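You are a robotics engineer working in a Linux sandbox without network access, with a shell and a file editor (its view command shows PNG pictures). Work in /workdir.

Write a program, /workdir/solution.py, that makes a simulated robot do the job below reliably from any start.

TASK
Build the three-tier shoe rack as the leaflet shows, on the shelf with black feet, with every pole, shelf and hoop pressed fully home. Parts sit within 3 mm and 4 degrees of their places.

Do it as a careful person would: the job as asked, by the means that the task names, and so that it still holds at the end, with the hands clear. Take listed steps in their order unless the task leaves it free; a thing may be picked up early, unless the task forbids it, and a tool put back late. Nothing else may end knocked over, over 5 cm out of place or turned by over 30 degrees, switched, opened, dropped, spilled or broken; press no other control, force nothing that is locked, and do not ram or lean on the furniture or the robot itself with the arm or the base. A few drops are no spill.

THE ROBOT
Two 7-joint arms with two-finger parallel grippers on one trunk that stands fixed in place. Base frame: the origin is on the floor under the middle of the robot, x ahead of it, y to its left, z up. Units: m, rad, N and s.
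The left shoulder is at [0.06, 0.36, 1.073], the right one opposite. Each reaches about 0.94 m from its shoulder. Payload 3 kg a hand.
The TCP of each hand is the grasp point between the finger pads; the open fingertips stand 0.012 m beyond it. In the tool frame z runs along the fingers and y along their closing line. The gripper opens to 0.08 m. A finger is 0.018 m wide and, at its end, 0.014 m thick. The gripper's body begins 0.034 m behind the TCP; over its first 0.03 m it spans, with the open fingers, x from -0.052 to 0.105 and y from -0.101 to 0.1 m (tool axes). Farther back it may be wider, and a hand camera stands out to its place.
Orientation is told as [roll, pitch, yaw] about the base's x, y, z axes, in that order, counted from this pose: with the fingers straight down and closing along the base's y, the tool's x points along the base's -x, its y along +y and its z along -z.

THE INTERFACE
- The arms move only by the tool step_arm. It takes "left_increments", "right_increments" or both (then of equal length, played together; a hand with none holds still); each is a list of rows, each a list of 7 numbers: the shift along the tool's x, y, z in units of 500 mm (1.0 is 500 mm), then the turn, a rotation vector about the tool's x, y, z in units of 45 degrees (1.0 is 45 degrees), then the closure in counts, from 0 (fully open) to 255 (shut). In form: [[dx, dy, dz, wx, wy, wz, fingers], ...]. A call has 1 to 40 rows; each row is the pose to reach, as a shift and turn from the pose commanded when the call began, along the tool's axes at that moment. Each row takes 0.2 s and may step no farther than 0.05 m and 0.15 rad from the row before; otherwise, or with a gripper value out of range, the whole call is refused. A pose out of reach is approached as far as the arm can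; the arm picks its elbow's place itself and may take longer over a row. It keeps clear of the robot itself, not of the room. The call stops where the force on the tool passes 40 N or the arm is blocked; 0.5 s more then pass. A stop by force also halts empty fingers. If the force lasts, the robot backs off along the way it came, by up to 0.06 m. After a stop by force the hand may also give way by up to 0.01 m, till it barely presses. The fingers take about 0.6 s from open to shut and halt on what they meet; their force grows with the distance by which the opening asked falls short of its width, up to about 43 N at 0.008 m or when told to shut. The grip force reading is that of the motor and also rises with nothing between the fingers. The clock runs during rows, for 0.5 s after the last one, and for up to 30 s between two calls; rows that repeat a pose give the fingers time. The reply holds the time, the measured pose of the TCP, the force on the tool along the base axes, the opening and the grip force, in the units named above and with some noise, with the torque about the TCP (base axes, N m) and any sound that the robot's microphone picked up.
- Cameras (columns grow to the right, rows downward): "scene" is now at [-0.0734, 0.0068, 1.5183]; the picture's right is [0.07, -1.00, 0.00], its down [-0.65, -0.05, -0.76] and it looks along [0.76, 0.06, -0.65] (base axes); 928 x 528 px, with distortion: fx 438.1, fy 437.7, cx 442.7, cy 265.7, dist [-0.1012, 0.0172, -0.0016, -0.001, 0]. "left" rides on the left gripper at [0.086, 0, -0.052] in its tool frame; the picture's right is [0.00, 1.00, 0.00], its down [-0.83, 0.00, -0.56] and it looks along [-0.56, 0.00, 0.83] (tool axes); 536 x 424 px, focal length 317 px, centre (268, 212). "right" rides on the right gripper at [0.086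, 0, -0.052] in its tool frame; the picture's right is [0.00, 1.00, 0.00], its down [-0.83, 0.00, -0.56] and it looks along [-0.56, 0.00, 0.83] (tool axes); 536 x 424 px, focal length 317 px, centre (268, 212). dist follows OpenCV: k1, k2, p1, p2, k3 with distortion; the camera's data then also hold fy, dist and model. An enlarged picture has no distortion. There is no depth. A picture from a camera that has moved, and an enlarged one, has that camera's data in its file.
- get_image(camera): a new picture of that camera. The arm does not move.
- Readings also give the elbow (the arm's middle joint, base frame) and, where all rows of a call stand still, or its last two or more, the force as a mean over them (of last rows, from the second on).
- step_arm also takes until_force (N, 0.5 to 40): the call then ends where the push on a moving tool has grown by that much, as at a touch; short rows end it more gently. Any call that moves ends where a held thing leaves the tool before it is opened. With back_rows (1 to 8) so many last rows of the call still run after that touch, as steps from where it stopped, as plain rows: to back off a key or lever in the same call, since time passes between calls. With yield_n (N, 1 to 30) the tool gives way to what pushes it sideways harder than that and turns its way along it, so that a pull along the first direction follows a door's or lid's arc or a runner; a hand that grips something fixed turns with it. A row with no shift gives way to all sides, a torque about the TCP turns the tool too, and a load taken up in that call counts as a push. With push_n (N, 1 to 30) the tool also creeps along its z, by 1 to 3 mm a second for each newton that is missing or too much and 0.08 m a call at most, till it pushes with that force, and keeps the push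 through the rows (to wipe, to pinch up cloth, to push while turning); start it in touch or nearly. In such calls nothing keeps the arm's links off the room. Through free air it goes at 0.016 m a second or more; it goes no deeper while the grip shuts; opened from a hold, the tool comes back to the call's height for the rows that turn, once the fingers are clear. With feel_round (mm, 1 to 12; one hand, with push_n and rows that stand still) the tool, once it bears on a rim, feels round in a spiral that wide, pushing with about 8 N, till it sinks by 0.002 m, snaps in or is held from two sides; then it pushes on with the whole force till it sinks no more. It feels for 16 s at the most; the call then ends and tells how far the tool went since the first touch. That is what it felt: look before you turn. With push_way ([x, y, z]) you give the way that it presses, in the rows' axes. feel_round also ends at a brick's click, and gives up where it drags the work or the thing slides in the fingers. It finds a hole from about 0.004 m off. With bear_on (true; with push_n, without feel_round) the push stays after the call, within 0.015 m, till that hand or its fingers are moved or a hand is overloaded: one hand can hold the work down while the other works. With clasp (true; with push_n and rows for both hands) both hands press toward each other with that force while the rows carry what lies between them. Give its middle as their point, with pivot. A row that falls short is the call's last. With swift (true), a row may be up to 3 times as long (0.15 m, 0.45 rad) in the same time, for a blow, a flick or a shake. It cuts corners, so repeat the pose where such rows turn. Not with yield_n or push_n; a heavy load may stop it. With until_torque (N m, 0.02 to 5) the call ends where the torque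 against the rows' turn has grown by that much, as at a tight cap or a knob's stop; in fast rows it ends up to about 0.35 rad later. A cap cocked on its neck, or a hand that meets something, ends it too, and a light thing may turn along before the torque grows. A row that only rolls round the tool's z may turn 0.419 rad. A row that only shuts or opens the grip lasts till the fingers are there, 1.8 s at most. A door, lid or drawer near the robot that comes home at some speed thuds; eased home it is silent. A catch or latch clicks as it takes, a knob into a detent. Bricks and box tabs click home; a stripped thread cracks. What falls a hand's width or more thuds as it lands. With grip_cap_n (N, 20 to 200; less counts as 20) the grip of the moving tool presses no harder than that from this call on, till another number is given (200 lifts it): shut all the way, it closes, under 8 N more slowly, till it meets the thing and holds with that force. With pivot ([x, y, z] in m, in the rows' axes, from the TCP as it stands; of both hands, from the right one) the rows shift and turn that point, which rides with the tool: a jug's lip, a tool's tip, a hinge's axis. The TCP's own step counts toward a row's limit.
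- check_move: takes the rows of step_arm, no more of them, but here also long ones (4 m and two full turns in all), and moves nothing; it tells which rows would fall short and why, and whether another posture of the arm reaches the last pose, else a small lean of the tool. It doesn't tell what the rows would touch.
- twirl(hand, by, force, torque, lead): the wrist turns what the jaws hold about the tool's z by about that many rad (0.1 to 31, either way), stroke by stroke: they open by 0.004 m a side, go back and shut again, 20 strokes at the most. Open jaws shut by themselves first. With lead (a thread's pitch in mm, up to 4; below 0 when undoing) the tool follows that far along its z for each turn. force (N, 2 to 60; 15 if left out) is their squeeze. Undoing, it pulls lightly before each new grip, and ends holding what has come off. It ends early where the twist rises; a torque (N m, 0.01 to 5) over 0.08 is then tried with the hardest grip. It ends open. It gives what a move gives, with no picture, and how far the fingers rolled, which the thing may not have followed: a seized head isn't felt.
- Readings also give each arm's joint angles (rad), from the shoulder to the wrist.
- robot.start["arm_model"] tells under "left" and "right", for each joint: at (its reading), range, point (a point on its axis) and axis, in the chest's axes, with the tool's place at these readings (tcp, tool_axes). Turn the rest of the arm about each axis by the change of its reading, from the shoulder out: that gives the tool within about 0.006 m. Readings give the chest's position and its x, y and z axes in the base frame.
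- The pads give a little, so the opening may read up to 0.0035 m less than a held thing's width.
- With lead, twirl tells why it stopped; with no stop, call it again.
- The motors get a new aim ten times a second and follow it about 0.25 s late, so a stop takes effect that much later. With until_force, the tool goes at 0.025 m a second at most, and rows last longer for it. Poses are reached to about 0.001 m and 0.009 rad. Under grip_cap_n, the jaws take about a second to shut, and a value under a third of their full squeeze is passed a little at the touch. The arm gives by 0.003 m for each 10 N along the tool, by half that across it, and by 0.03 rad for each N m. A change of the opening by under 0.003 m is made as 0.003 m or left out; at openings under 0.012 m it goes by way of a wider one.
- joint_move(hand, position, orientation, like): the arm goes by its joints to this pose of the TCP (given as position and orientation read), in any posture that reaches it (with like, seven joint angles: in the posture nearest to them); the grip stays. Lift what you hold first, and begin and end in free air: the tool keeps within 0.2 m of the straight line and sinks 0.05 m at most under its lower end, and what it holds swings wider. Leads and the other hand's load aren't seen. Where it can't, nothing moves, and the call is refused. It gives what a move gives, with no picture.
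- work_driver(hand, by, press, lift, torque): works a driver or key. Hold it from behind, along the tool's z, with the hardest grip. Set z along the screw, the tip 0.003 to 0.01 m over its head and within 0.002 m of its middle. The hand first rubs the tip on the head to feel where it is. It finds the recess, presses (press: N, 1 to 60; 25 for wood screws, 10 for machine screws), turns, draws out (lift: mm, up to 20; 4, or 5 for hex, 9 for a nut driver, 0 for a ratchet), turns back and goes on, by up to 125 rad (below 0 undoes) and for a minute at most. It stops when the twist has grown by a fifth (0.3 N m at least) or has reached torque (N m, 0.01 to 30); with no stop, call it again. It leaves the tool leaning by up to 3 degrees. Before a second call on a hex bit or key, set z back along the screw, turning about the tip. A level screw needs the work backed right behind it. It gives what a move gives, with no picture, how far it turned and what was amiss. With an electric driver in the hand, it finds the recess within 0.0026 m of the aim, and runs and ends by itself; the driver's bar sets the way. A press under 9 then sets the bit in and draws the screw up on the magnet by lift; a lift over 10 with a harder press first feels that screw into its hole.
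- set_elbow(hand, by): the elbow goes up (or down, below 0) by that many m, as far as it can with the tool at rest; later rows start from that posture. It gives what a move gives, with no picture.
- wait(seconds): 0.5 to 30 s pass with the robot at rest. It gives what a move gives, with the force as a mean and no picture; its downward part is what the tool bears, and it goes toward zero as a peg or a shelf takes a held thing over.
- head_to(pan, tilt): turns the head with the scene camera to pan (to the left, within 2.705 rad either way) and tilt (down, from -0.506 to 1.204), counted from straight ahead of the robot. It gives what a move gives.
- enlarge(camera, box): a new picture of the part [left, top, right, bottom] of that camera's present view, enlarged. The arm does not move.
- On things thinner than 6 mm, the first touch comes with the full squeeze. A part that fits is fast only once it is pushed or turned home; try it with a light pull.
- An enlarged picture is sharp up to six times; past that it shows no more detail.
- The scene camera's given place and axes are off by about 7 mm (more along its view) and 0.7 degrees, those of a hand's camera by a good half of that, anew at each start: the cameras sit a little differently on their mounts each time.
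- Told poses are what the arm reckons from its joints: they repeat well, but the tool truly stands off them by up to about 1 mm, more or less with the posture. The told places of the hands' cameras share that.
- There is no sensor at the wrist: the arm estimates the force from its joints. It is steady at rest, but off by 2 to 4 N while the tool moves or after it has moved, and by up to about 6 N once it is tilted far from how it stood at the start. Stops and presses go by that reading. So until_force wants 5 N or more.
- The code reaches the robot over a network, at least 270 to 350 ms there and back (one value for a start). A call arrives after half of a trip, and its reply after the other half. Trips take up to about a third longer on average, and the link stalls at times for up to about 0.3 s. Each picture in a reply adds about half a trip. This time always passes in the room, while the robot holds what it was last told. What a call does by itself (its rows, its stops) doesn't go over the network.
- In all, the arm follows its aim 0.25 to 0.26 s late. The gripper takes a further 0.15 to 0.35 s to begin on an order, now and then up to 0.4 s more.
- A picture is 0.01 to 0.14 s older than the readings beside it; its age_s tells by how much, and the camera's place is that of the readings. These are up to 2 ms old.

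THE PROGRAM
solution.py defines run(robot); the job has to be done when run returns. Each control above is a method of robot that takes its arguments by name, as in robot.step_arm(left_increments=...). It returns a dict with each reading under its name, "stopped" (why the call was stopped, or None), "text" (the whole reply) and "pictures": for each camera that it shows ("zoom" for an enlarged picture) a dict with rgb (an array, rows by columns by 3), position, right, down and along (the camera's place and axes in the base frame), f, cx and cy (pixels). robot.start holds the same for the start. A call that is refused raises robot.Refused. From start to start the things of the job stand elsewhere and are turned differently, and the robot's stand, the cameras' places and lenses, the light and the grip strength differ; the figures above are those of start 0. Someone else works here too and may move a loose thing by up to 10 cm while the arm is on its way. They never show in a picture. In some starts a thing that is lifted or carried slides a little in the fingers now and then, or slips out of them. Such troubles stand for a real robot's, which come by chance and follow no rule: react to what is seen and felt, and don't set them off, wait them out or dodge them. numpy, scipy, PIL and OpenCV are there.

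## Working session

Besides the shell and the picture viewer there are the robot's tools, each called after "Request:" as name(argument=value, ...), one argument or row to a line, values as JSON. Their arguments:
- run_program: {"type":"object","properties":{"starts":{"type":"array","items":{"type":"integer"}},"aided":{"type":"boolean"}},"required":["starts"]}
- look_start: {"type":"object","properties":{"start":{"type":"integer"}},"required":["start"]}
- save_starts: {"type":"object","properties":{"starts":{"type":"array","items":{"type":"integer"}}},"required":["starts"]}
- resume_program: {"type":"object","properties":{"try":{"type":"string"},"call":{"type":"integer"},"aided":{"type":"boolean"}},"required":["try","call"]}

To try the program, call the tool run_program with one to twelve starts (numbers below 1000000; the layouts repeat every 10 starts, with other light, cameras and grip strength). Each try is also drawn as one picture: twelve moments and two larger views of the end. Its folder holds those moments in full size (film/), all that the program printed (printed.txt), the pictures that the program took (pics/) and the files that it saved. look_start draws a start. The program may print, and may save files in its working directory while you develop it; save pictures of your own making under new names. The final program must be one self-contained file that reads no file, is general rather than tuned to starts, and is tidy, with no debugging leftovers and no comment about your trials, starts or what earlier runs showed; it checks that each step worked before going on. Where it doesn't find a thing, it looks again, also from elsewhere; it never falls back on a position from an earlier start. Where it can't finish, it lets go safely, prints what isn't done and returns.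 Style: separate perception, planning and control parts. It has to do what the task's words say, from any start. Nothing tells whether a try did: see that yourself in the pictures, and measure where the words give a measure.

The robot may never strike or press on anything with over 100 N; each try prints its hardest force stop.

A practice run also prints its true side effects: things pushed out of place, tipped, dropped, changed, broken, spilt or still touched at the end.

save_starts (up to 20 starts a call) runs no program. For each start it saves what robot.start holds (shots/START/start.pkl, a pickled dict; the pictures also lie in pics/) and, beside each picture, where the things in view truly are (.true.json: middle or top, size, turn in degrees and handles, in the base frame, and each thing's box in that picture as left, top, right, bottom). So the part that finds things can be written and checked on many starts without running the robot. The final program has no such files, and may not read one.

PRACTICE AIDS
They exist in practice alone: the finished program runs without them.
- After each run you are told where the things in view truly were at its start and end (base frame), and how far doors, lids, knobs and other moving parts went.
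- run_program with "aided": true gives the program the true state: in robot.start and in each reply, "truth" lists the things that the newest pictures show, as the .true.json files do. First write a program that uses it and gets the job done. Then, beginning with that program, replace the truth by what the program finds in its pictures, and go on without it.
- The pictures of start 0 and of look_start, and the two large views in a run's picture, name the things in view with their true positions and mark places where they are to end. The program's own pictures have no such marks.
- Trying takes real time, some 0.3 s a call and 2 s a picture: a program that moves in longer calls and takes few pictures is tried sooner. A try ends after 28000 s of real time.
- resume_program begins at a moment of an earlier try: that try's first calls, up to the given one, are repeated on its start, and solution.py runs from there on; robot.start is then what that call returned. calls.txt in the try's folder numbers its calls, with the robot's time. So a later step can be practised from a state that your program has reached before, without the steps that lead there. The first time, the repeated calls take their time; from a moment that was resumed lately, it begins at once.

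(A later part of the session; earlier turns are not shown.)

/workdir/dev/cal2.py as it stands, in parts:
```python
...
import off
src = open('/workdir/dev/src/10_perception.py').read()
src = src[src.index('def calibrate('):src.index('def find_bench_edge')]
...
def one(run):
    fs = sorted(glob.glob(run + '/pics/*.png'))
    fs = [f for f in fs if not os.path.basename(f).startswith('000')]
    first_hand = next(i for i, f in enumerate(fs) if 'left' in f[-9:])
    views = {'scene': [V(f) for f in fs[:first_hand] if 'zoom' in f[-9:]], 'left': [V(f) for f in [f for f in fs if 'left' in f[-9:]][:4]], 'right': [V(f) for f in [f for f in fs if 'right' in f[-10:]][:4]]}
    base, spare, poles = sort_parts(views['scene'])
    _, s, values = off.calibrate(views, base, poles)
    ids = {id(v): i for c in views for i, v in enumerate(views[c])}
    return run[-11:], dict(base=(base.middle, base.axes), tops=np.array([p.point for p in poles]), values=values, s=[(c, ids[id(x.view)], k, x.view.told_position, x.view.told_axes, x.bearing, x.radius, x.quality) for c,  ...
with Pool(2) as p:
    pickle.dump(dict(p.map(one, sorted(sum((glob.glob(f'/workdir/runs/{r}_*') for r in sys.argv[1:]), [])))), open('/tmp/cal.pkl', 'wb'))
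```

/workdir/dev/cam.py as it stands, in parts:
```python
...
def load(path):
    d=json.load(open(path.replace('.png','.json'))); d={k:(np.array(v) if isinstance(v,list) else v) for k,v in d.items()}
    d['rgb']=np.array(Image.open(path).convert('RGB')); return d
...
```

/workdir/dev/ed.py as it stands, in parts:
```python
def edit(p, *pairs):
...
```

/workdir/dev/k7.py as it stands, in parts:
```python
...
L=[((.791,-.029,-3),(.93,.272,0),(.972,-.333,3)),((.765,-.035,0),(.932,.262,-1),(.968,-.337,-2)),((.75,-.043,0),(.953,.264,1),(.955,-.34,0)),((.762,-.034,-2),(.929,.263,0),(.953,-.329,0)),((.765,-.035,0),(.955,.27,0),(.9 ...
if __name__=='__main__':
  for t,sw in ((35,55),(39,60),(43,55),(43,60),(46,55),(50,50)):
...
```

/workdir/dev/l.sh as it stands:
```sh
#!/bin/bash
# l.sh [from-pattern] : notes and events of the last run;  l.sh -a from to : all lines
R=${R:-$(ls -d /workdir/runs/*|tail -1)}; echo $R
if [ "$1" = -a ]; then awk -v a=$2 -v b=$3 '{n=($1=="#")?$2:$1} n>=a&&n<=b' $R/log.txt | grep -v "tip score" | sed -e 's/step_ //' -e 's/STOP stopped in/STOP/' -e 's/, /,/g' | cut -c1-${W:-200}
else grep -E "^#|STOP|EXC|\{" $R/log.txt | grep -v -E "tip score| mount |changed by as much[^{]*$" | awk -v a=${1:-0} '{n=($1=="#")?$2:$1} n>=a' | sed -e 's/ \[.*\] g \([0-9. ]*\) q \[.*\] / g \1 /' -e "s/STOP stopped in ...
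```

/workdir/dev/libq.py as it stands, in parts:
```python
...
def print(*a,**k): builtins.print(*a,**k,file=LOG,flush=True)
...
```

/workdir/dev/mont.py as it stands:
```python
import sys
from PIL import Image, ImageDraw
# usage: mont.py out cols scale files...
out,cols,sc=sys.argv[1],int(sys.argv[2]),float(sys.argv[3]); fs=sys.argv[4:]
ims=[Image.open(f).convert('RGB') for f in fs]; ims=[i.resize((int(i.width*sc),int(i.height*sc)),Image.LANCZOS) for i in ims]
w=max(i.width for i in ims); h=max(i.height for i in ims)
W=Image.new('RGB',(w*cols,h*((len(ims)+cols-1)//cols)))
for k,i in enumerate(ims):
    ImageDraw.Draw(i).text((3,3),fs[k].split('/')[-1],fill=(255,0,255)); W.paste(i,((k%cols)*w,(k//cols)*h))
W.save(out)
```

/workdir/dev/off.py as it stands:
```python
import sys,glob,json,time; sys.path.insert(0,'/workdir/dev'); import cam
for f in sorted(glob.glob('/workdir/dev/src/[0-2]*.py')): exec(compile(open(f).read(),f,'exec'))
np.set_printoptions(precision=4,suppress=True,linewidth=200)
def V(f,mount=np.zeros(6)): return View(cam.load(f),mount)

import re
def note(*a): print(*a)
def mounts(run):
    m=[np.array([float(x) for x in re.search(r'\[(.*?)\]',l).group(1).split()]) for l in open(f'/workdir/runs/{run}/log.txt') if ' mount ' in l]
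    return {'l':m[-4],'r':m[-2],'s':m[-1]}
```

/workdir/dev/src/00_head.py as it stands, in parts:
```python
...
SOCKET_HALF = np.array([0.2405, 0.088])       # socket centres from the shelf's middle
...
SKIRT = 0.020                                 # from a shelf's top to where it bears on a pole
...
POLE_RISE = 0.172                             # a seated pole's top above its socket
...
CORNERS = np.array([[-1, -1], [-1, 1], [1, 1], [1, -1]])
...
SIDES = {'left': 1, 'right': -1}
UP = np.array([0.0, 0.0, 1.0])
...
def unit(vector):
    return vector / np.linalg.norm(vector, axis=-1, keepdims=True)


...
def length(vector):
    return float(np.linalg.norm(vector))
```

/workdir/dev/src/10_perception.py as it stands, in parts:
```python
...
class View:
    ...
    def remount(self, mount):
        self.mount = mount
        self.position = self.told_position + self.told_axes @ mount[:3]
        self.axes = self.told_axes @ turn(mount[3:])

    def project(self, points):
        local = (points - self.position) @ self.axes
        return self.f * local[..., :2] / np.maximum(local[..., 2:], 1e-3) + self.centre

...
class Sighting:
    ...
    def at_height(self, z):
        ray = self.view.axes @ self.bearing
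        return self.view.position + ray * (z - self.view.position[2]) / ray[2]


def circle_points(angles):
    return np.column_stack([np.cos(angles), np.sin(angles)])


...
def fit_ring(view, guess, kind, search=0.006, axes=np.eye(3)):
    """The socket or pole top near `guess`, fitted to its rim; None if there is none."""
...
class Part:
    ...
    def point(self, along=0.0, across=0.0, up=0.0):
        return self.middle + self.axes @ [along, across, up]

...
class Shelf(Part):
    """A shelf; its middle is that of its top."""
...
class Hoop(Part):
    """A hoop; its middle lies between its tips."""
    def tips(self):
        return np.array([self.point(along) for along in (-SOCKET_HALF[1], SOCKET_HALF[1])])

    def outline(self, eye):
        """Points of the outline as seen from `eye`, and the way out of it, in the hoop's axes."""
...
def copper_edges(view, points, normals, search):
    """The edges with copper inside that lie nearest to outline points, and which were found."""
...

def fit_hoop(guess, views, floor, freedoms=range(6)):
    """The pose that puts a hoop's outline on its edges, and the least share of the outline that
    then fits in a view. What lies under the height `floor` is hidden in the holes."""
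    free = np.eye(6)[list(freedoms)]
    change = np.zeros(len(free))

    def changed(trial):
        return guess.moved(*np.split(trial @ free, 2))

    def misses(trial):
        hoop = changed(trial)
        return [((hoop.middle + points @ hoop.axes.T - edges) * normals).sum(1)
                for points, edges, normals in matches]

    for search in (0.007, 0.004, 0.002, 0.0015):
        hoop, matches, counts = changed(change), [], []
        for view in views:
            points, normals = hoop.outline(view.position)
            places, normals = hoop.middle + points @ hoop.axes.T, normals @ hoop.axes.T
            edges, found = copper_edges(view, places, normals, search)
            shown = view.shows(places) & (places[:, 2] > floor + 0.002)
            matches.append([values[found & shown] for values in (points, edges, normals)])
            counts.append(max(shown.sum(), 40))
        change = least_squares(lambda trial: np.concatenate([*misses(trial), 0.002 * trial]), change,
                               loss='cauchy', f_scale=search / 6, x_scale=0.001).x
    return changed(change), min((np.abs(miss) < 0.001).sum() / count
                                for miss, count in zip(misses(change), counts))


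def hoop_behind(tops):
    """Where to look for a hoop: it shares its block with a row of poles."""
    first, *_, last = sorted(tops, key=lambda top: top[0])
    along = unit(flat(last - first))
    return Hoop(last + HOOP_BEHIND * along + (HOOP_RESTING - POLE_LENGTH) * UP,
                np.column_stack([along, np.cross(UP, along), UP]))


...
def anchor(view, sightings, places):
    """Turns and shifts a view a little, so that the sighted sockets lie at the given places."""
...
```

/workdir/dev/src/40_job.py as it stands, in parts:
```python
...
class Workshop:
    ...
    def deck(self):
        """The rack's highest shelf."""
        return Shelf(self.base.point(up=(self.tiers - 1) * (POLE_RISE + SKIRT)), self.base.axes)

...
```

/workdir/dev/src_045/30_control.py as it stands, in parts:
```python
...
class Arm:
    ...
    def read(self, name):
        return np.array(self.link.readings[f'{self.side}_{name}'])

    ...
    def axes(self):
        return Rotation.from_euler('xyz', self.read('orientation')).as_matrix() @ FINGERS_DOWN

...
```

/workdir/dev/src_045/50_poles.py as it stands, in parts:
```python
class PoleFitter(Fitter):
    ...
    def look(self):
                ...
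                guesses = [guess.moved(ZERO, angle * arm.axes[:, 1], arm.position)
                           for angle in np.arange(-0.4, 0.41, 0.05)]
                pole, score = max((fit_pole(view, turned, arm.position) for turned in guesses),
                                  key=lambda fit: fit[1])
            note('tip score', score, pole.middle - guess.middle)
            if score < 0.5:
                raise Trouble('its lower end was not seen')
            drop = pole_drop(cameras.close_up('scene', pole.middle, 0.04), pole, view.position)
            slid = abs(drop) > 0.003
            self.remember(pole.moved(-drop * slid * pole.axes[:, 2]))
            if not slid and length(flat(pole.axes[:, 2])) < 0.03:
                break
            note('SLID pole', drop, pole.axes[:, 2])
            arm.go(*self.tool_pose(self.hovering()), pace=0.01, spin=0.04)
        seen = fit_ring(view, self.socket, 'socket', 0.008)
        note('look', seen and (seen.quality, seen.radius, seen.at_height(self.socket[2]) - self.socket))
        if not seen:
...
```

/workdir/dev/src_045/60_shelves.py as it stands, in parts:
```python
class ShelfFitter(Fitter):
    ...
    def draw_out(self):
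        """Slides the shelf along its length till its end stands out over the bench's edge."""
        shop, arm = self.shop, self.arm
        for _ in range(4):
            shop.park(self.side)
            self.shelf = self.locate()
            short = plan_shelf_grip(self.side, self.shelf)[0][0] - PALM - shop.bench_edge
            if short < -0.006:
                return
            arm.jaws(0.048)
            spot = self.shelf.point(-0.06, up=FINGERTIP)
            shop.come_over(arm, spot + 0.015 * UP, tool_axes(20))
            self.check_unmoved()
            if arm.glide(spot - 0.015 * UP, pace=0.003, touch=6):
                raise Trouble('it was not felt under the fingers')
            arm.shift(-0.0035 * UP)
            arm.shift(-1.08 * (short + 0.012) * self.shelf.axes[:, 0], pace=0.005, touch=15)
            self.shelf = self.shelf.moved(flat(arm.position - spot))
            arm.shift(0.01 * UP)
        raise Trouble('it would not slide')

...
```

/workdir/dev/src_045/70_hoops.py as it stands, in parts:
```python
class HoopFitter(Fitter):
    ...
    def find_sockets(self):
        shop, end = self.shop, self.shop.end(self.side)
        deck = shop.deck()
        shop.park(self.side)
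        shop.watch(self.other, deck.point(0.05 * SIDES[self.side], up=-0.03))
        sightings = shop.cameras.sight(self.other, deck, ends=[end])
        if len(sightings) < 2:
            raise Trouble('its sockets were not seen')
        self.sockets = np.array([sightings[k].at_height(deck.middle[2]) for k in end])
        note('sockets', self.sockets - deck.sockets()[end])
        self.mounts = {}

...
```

```bash
cd /workdir; for s in 14 15 16 17 18 19 20 21; do echo "== $s: $(grep -E '^# [0-9]+ (look 0\.|find_hoop)' runs/045_start$s/log.txt | awk '{if ($3=="look") printf "%.2f ", $4; else printf "F%.2f ", $NF}') tips $(grep -E 'tip score' runs/045_start$s/log.txt | awk '{printf "%.2f ", $5}')"; done; R=runs/045_start18 dev/l.sh 555 | cut -c1-170 | grep -v anchor; ls runs/045_start18/pics/*.png | tail -32 | xargs -n1 basename | tr '\n' ' '
```

```text
== 14: F0.92 F0.98 0.79 0.61 0.75 0.71 F0.91 F0.93 0.61 0.82 0.82 0.78  tips 0.89 1.04 0.87 0.89 0.97 1.11 0.95 1.10 
== 15: F0.95 F1.00 0.82 0.84 0.81 0.78 F0.90 F0.92 0.88 0.85 0.86 0.78  tips 0.96 1.02 0.83 0.85 0.86 1.10 0.88 1.05 
== 16: F0.93 F0.97 0.88 0.87 0.87 0.79 F0.89 F0.93 0.86 0.86 0.88 0.79  tips 0.89 1.06 0.93 1.06 0.98 0.99 0.91 1.11 
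== 17: F0.95 F0.98 0.82 0.83 0.82 0.84 0.84 0.87 0.81 F0.85 F0.92 0.82 0.86 0.86 0.79  tips 0.92 1.05 0.90 0.92 1.07 0.89 1.04 0.90 1.11 
== 18: F0.96 F0.98 0.68 0.66 0.74 0.76 0.68 0.79 0.68 F0.84 F0.92 0.62 0.60 0.66 0.60 0.66 0.60 0.66  tips 0.81 1.05 0.85 0.90 0.96 1.07 0.84 1.02 
== 19: F0.95 F0.90 0.84 0.85 0.85 0.80 F0.90 F0.92 0.87 0.84 0.88 0.80  tips 0.84 0.92 0.91 1.04 0.93 1.08 0.90 1.09 
== 20: F0.91 F0.93 0.80 0.71 0.73 0.65 0.73 0.71 0.74 F0.84 F0.90 0.86 0.85 0.85 0.78  tips 1.00 1.11 1.04 0.89 1.11 0.80 1.04 0.89 1.04 
== 21: F0.91 F0.87 0.84 0.85 0.82 0.77 F0.89 F0.94 0.68 0.82 0.85 0.77  tips 0.94 0.93 1.04 0.88 1.07 1.00 1.05 0.84 1.10 
runs/045_start18
# 557 find_hoop [0.9562 0.2666 0.7499] [1.     0.0034 0.    ] 0.9554
# 557 hoop grip [0.8669 0.2679 0.8029] [ 0.4595 -0.584  -0.6691] 0.0353
# 559 find_hoop [0.9567 0.2662 0.7511] [1.     0.0049 0.    ] 0.9821
# 571 SLID hoop 0.5366 0.6768
# 571 look 0.6768 ((-4.2000 2.3000 71.4000) (-3.0000 1.9000 71.9000)) [28.4 -2.9  0.6]
# 576 SLID hoop 0.6341 0.6646
# 576 look 0.6646 ((-0.9000 -2.4000 40.5000) (0.4000 -1.8000 40.6000)) [-9.4 -1.1  6.1]
# 579 look 0.7439 ((-0.5000 0.2000 13.9000) (0.8000 0.7000 14.1000)) [-3.9 -1.1  5.7]
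# 582 look 0.7622 ((-0.7000 -0.2000 13.9000) (0.5000 -1.2000 14.1000)) [-4.3 -1.  -2.7]
# 585 look 0.6768 ((-0.4000 -0.1000 13.9000) (0.9000 0.6000 13.8000)) [3.  0.1 7. ]
# 588 look 0.7927 ((-0.8000 -0.3000 14.6000) (0.4000 -0.5000 14.5000)) [2.1 0.2 1.6]
# 592 look 0.6800 ((-0.1000 1.3000 -9.2000) (1.1000 0.3000 -4.8000)) [ -6.4 -24.8  -2.5]
# 599 press False [[-0.003   0.0018 -0.0189]
612 step_ l 975.2 g 0.0 36.2  {'heard': 'snap'}
# 613 press_on True -0.0015
# 626 press_on False -0.0022
# 641 press_on False -0.0022
# 645 TRUE hoopleft base [ 0.765 -0.036  0.759] -90.0 poles4 [-0.0,0.5,857.0] zmax 0.857 poles4 [-0.5,0.5,1048.0] zmax 1.048 grid [0.0,1.0,952.0] wood [-1.0,1.0,1145.0] c
# 645 SAVED hoopleft real 1381
# 647 sockets [[-0.001   0.0013  0.    ]
# 651 find_hoop [ 0.9528 -0.3407  0.7524] [0.9998 0.0179 0.    ] 0.8393
# 651 hoop grip [ 0.8636 -0.3438  0.8054] [ 0.447   0.5937 -0.6691] 0.0413
# 653 find_hoop [ 0.9549 -0.3384  0.7525] [1.     0.0076 0.    ] 0.9196
# 666 SLID hoop 0.6220 0.6159
# 666 look 0.6220 ((-1.7000 -1.0000 69.7000) (-0.2000 -2.6000 71.4000)) [-38.4  -9.5  -5.7]
# 671 SLID hoop 0.6037 0.5976
# 671 look 0.6037 ((-0.5000 0.4000 40.1000) (1.0000 -0.3000 40.0000)) [ 2.8  0.4 -0.3]
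# 674 look 0.6585 ((-1.1000 -1.8000 10.2000) (0.3000 0.7000 14.5000)) [  4.2 -24.7  17.6]
# 679 SLID hoop 0.5976 0.5854
# 679 look 0.5976 ((-0.5000 1.2000 17.5000) (0.9000 -0.8000 12.5000)) [-10.7  28.8  -7.6]
# 682 look 0.6585 ((-1.3000 -1.8000 10.0000) (0.1000 -0.8000 14.6000)) [  3.9 -26.1   9.4]
# 687 SLID hoop 0.6037 0.5549
# 687 look 0.6037 ((-0.0000 2.1000 18.4000) (1.4000 1.8000 13.7000)) [ 0.1 26.3  2.2]
# 691 look 0.6639 ((-1.1000 -2.1000 -8.1000) (0.4000 -0.3000 -6.9000)) [ 4.7 -6.4 13.8]
# 699 press False [[-0.0047 -0.0026 -0.0197]
710 step_ r 1118.6 g 0.0 32.2  {'heard': 'snap'}
# 711 press_on True -0.0012
# 723 press_on False -0.0020
# 738 press_on False -0.0021
# 742 TRUE hoopright base [ 0.765 -0.036  0.759] -90.0 poles4 [-0.5,0.5,857.0] zmax 0.857 poles4 [-1.0,-0.0,1048.0] zmax 1.048 grid [-1.0,0.0,952.0] wood [-1.0,0.0,1145.0
# 742 SAVED hoopright real 1676
637_zoom.png 639_left.png 640_zoom.png 643_left.png 644_zoom.png 698_scene.png 700_zoom.png 704_right.png 706_right.png 716_right.png 717_zoom.png 718_right.png 719_zoom.png 721_right.png 722_zoom.png 723_right.png 724_zoom.png 726_right.png 727_zoom.png 729_right.png 730_zoom.png 731_right.png 732_zoom.png 734_right.png 735_zoom.png 737_right.png 738_zoom.png 739_right.png 740_zoom.png 744_right.png 745_zoom.png 797_scene.png 
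```

```bash
cd /workdir/runs/045_start18/pics; python ../../../dev/mont.py /tmp/a.png 2 1.3 723_right.png 724_zoom.png 632_left.png 633_zoom.png 2>/dev/null || (ls *.png | tail -50 | head -20)
```

```text
(no output)
```

View /tmp/a.png

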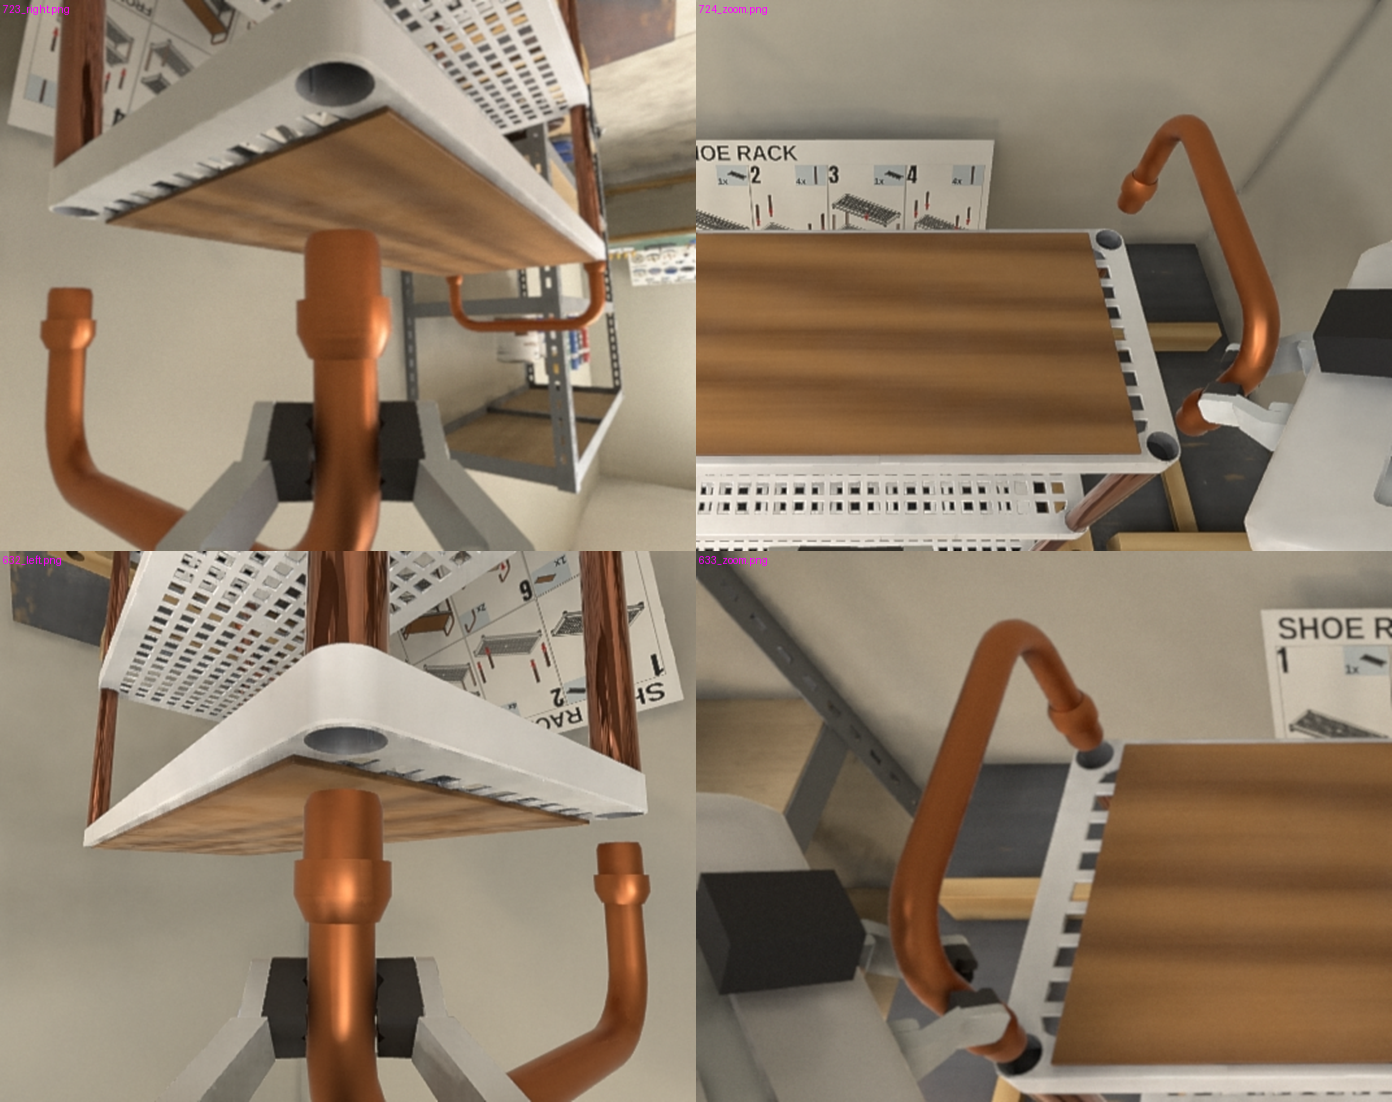

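```bash
cd /workdir/dev; grep -A1 -E "^# [0-9]+ (sockets| +anchor)" ../runs/045_start18/log.txt | grep -v -E "^[0-9]|^--| look|SLID" | tail -20; cat > hp.py <<'EOF'
import sys, glob, os, pickle, zlib, base64
from off import *
import off
def setup(run, side):
    st = pickle.loads(zlib.decompress(base64.b64decode(open(f'{run}/state_shelf2.txt').read())))
    base = Shelf(*st['shop']['base'][1:]); deck = Shelf(base.point(up=2 * (POLE_RISE + SKIRT)), base.axes)
    log = open(run + '/log.txt').read()
    offs = re.findall(r'sockets \[\[(.*?)\]\n \[(.*?)\]\]', log)[side == 'right']
    end = [next(k for k, (a, c) in enumerate(CORNERS) if a == SIDES[side] and (c < 0) == far) for far in (False, True)]
    sockets = deck.sockets()[end] + np.array([[float(x) for x in o.split()] for o in offs])
    fs = sorted(glob.glob(run + '/pics/*.png'))
    pairs = [(a, b) for a, b in zip(fs, fs[1:]) if a.endswith(side + '.png') and b.endswith('zoom.png') and cam.load(a)['position'][2] > 1.15 and cam.load(b)['position'][2] > 1.45 and cam.load(b)['position'][0] > 0.3]
    return sockets, st['mounts'], pairs
def draw(v, hoop, floor, sockets):
    im = np.clip(v.rgb, 0, 255).astype(np.uint8).copy(); im = cv2.resize(im, None, fx=1.5, fy=1.5, interpolation=cv2.INTER_CUBIC)
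    pts, nor = hoop.outline(v.position); pl, nor = hoop.middle + pts @ hoop.axes.T, nor @ hoop.axes.T
    e, found = copper_edges(v, pl, nor, 0.0015)
    for p, q, f in zip(pl, e, found):
        ok = f and length(p - q) < 0.001
        cv2.circle(im, tuple(np.round((v.project(p) + .5) * 1.5).astype(int).tolist()), 1, (0, 255, 0) if ok else (255, 0, 255) if f else (0, 0, 255), -1)
    for s in sockets:
        for c in circle_points(np.linspace(0, 6.28, 16)): cv2.circle(im, tuple(np.round((v.project(s + 0.0105 * np.append(c, 0)) + .5) * 1.5).astype(int).tolist()), 1, (255, 255, 0), -1)
    return im
def replay(run, side, show=()):
    sockets, mounts, pairs = setup(run, side); other = 'left' if side == 'right' else 'right'; mounts = dict(mounts); held = None; ims = []; out = []
    along = unit(sockets[1] - sockets[0])
    for n, (a, b) in enumerate(pairs):
        vs = {side: V(a, mounts[side]), other: V(b, mounts[other])}; own = vs[side]
        guess = Hoop(sockets.mean(0) + 0.07 * UP, np.column_stack([along, np.cross(UP, along), UP])) if held is None else Hoop(own.told_position + own.told_axes @ held[0], own.told_axes @ held[1])
        if guess.middle[2] > sockets[0, 2] + 0.025:
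            for c, v in vs.items():
                s = [p for p in ((fit_ring(v, k, 'socket', 0.016), k) for k in sockets) if p[0]]
                if s: anchor(v, *zip(*s)); mounts[c] = v.mount
        hoop, share = fit_hoop(guess, list(vs.values()), sockets[0, 2])
        held = (hoop.middle - own.told_position) @ own.told_axes, own.told_axes.T @ hoop.axes
        out.append((os.path.basename(a)[:3], share, (hoop.tips() - sockets) * 1e3, (hoop.tips() - own.told_position) @ own.told_axes * 1e3))
        if n in show: ims.append(np.hstack([draw(v, hoop, sockets[0, 2], sockets) for v in vs.values()]))
    if ims: cv2.imwrite('/tmp/a.png', np.vstack(ims)[..., ::-1])
    return out
if __name__ == '__main__':
    for n, share, o, h in replay('/workdir/runs/' + sys.argv[1], sys.argv[2], [int(x) for x in sys.argv[3:]]): print(n, round(share, 2), o.round(1).ravel(), 'cam', h.round(1).ravel())
EOF
python hp.py 045_start18 right 4 5
```

```text
# 553 sockets [[ 0.0004 -0.0023  0.    ]
 [-0.0009 -0.0022  0.    ]]
# 569    anchor (None 0.9417)
# 569    anchor (1.0000 0.9833)
# 571    anchor (None 0.9500)
# 571    anchor (1.0000 1.0000)
# 574    anchor (0.9917 0.9083)
# 574    anchor (1.0000 1.0000)
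# 576    anchor (0.9750 0.9083)
# 576    anchor (1.0000 1.0000)
# 647 sockets [[-0.001   0.0013  0.    ]
 [-0.0025  0.0016  0.    ]]
# 664    anchor (None 0.9000)
# 664    anchor (1.0000 0.9417)
# 666    anchor (None 0.8917)
# 666    anchor (1.0000 0.9833)
# 669    anchor (1.0000 0.7833)
# 669    anchor (1.0000 0.9417)
# 671    anchor (1.0000 0.7417)
# 671    anchor (1.0000 0.9083)
716 0.62 [-1.8 -1.  69.8 -0.3 -2.6 71.4] cam [  -0.2  -10.8  100.3 -139.5    5.3  206.7]
718 0.61 [-1.8 -1.1 69.8 -0.3 -2.7 71.4] cam [  -0.3  -10.8  100.1 -139.5    5.2  206.7]
721 0.6 [-0.5  0.4 40.   1.1 -0.3 40. ] cam [  -0.6  -10.4  100.4 -140.     5.4  206.8]
723 0.6 [-0.7  0.1 40.1  0.8 -0.5 40. ] cam [  -0.7  -10.5  100.  -139.9    5.2  206.5]
726 0.66 [-1.1 -1.8 10.2  0.3  0.7 14.5] cam [  -1.4  -14.8   98.7 -139.6    5.4  205.8]
729 0.62 [-0.6  1.1 17.5  0.9 -0.9 12.4] cam [  -0.6  -10.5   99.7 -139.8    5.1  206.3]
731 0.58 [-0.7  1.  17.7  0.8 -0.9 12.7] cam [  -0.6  -10.5   99.5 -139.8    5.1  206.2]
734 0.67 [-1.4 -1.9  9.9  0.1 -0.8 14.6] cam [  -1.4  -14.8   98.7 -139.7    5.2  205.8]
737 0.61 [ 0.   2.1 18.4  1.5  1.9 13.7] cam [  -0.7  -10.5  100.  -140.     5.   206.6]
739 0.55 [ 0.   2.1 18.4  1.5  1.8 13.6] cam [  -0.7  -10.5  100.  -140.     4.9  206.5]
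744 0.66 [-1.  -2.2 -8.3  0.5 -0.3 -6.9] cam [  -1.3  -14.3   98.4 -139.3    4.8  206. ]
```

View /tmp/a.png

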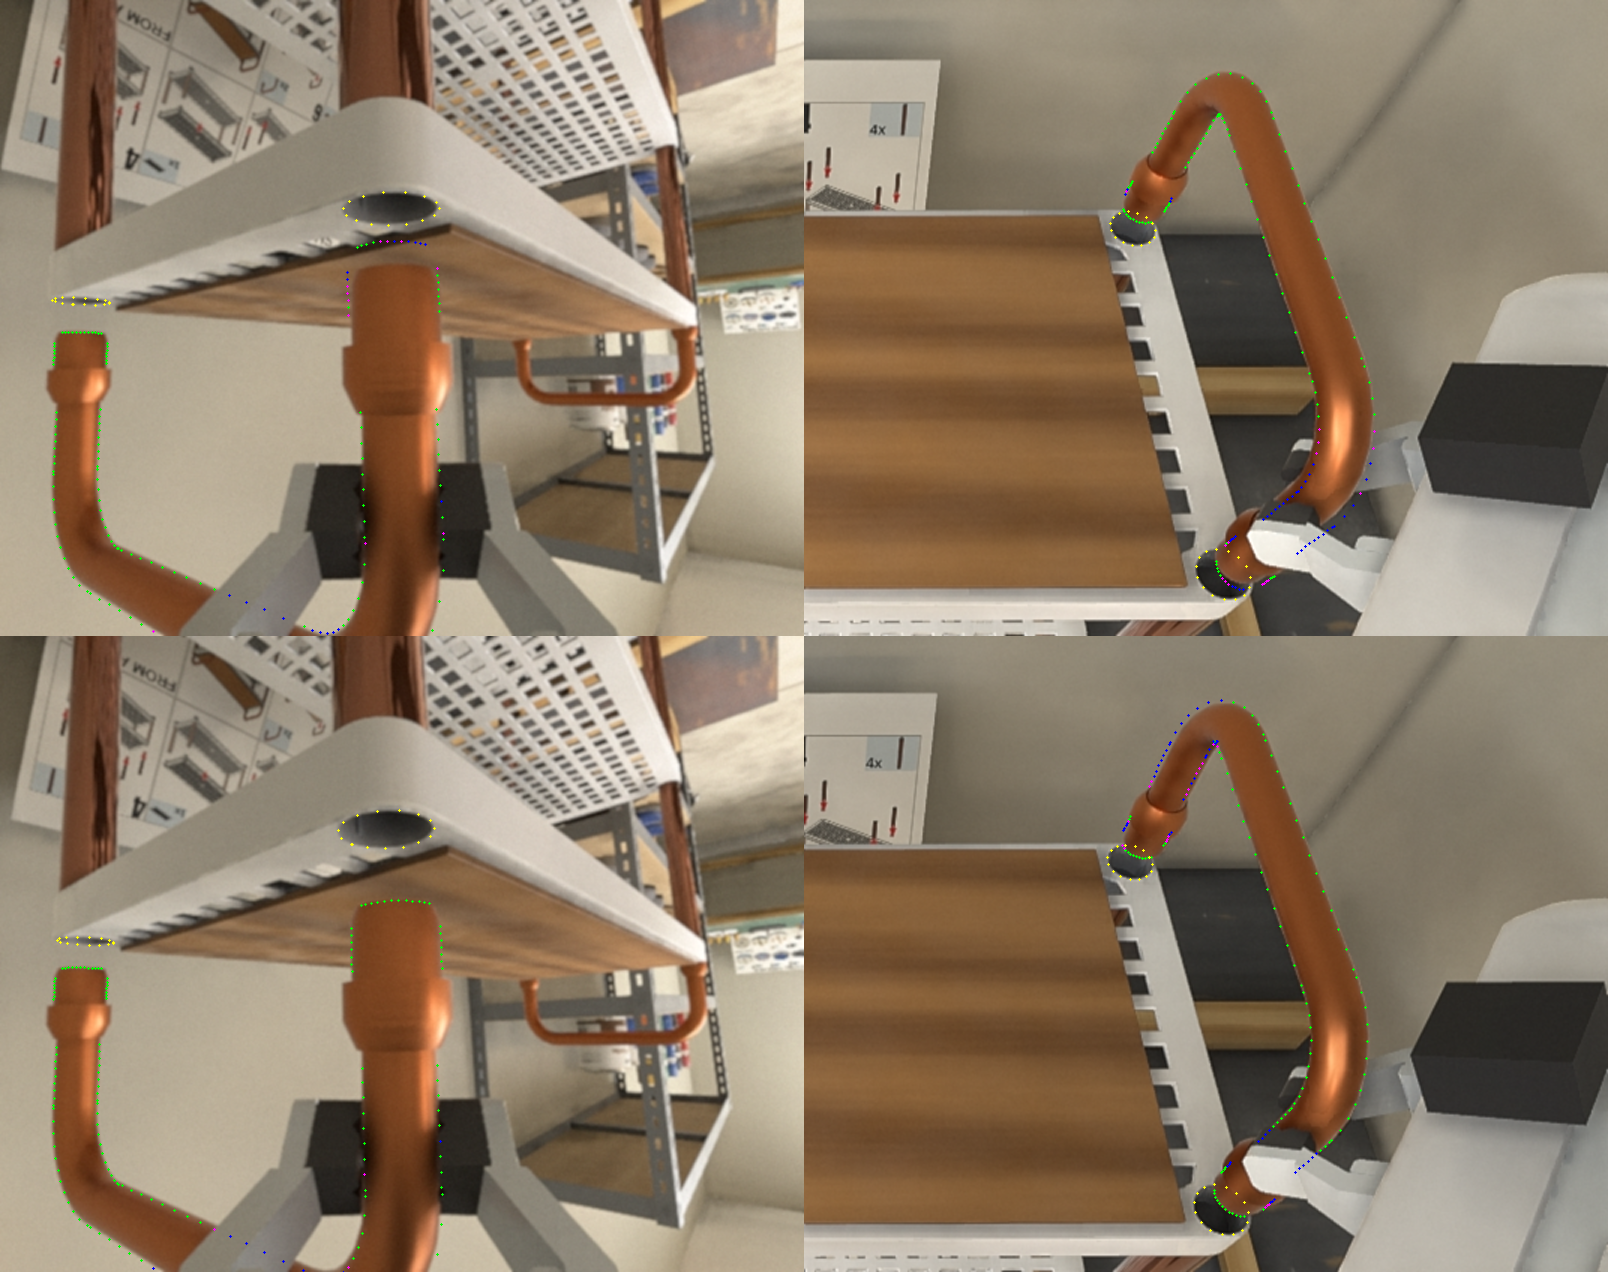

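```bash
cd /workdir/dev; python cal2.py 045; cat > hp2.py <<'EOF'
import sys, glob, os, pickle, zlib, base64
from hp import *
import off
from multiprocessing import Pool
CAL = pickle.load(open('/tmp/cal.pkl', 'rb'))
src = open('/workdir/dev/src/10_perception.py').read(); src = src[src.index('def fit_hoop('):src.index('def hoop_behind')]
src = src.replace("freedoms=range(6))", "freedoms=range(6), ladder=(0.007, 0.004, 0.002, 0.0015))").replace("for search in (0.007, 0.004, 0.002, 0.0015)", "for search in ladder").replace('def fit_hoop', 'def fit2')
exec(src, vars(off))
def replay(job):
    run, side, newcal, span, mode = job
    sockets, mounts, pairs = setup(run, side); other = 'left' if side == 'right' else 'right'; mounts = dict(mounts); held = None; out = []
    if newcal:
        m = CAL[run[-11:]]['values'][:18].reshape(3, 6); v = V(pairs[0][1], mounts[other]); s = [fit_ring(v, k, 'socket', 0.01) for k in sockets]
        mounts = dict(left=m[1], right=m[2]); v.remount(mounts[other]); sockets = np.array([x.at_height(sockets[0, 2]) for x in s])
    along = unit(sockets[1] - sockets[0]); sp = length(sockets[1] - sockets[0])
    if span: sockets = sockets.mean(0) + np.outer([-1, 1], along) * SOCKET_HALF[1]
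    for n, (a, b) in enumerate(pairs):
        vs = {side: V(a, mounts[side]), other: V(b, mounts[other])}; own = vs[side]
        guess = Hoop(sockets.mean(0) + 0.07 * UP, np.column_stack([along, np.cross(UP, along), UP])) if held is None else Hoop(own.told_position + own.told_axes @ held[0], own.told_axes @ held[1])
        if guess.middle[2] > sockets[0, 2] + 0.025:
            for c, v in vs.items():
                s = [p for p in ((fit_ring(v, k, 'socket', 0.016), k) for k in sockets) if p[0]]
                if s: anchor(v, *zip(*s)); mounts[c] = v.mount
        hoop, share = off.fit2(guess, list(vs.values()), sockets[0, 2])
        if mode: hoop, share = max((hoop, share), off.fit2(guess, list(vs.values()), sockets[0, 2], ladder=(0.002, 0.0015)), key=lambda f: f[1])
        held = (hoop.middle - own.told_position) @ own.told_axes, own.told_axes.T @ hoop.axes
        out.append((share, (hoop.tips() - own.told_position) @ own.told_axes * 1e3, (hoop.tips() - sockets) * 1e3))
    c = np.array([o[1] for o in out[1:-1]])
    return f'{sp * 1e3:.1f} {min(o[0] for o in out):.2f}/{np.median([o[0] for o in out]):.2f} w{np.ptp(c, axis=0).max():.1f} e{np.abs(out[-1][2][:, :2]).max():.1f}'
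with Pool(2) as p:
    for s in (14, 15, 16, 17, 18, 19, 20, 21):
        for side in SIDES:
            print(s, side[0], ' | '.join(p.map(replay, [(f'/workdir/runs/045_start{s}', side, *k) for k in ((0, 0, 0), (1, 0, 0), (1, 1, 0), (1, 1, 1))])))
EOF
time python hp2.py
```

```text
14 l 175.0 0.60/0.62 w0.4 e0.8 | 175.4 0.75/0.79 w0.4 e0.5 | 175.4 0.82/0.84 w0.3 e0.5 | 175.4 0.82/0.84 w0.4 e0.6
14 r 175.1 0.60/0.79 w1.3 e0.7 | 175.5 0.78/0.82 w0.8 e0.3 | 175.5 0.78/0.84 w1.3 e0.3 | 175.5 0.79/0.84 w1.3 e0.4
15 l 175.3 0.80/0.83 w0.4 e1.0 | 175.7 0.83/0.86 w0.5 e0.6 | 175.7 0.83/0.87 w0.7 e0.4 | 175.7 0.84/0.87 w0.6 e0.3
15 r 175.6 0.80/0.86 w0.2 e0.8 | 175.4 0.77/0.86 w0.2 e0.8 | 175.4 0.81/0.86 w0.2 e0.6 | 175.4 0.83/0.87 w0.2 e0.6
16 l 175.9 0.79/0.87 w0.1 e0.6 | 175.3 0.82/0.84 w0.2 e1.3 | 175.3 0.80/0.87 w0.1 e0.7 | 175.3 0.80/0.87 w0.1 e0.6
16 r 175.1 0.79/0.86 w0.5 e1.2 | 175.3 0.80/0.86 w0.6 e1.0 | 175.3 0.84/0.85 w0.6 e0.4 | 175.3 0.84/0.85 w0.6 e0.4
17 l 174.9 0.76/0.82 w0.8 e1.1 | 175.2 0.75/0.79 w0.6 e0.5 | 175.2 0.80/0.87 w0.7 e0.4 | 175.2 0.83/0.87 w0.6 e0.4
17 r 175.2 0.79/0.84 w1.1 e1.3 | 174.4 0.77/0.80 w2.1 e2.3 | 174.4 0.81/0.83 w0.2 e1.3 | 174.4 0.82/0.83 w0.2 e1.3
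18 l 174.7 0.54/0.70 w1.4 e2.0 | 175.4 0.72/0.83 w0.7 e0.9 | 175.4 0.78/0.87 w0.4 e0.4 | 175.4 0.78/0.87 w0.4 e0.5
18 r 174.5 0.55/0.61 w4.4 e2.2 | 175.5 0.75/0.84 w2.1 e0.7 | 175.5 0.77/0.85 w0.8 e0.5 | 175.5 0.77/0.85 w0.8 e0.5
19 l 175.8 0.81/0.84 w0.3 e0.4 | 176.0 0.81/0.84 w0.2 e0.2 | 176.0 0.81/0.84 w0.2 e0.2 | 176.0 0.81/0.84 w0.2 e0.2
19 r 175.5 0.81/0.86 w0.1 e0.7 | 175.8 0.76/0.85 w0.1 e0.8 | 175.8 0.78/0.84 w0.2 e0.7 | 175.8 0.78/0.85 w0.1 e0.7
20 l 174.5 0.64/0.71 w0.6 e0.8 | 175.1 0.82/0.85 w0.4 e0.7 | 175.1 0.85/0.88 w0.4 e0.3 | 175.1 0.85/0.88 w0.4 e0.3
20 r 175.8 0.78/0.84 w0.4 e0.5 | 175.0 0.75/0.79 w0.3 e0.6 | 175.0 0.79/0.83 w0.4 e0.6 | 175.0 0.79/0.83 w0.4 e0.6
21 l 175.6 0.77/0.84 w0.2 e1.0 | 175.6 0.76/0.84 w0.2 e1.1 | 175.6 0.78/0.84 w0.2 e0.8 | 175.6 0.78/0.85 w0.1 e0.8
21 r 175.2 0.66/0.79 w1.6 e0.7 | 175.9 0.78/0.84 w0.3 e0.7 | 175.9 0.76/0.83 w0.3 e1.0 | 175.9 0.77/0.83 w0.3 e1.0
real	0m24.009s
user	0m44.071s
sys	0m0.574s
```

```bash
cd /workdir/dev; cat > /tmp/e.py <<'EOF'
from ed import edit
edit('70_hoops.py', ('''        self.sockets = np.array([sightings[k].at_height(deck.middle[2]) for k in end])
''', '''        near, far = (sightings[k].at_height(deck.middle[2]) for k in end)
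        self.sockets = (near + far) / 2 + np.outer([-1, 1], unit(far - near)) * SOCKET_HALF[1]
'''))
edit('60_shelves.py', ("pace=0.003, touch=6", "pace=0.002, touch=6"))
edit('50_poles.py', ("abs(drop) > 0.003", "abs(drop) > 0.004"))
EOF
PYTHONPATH=. python /tmp/e.py; cd ..; dev/build.sh dev/m1.py
```

```text
(no output)
```

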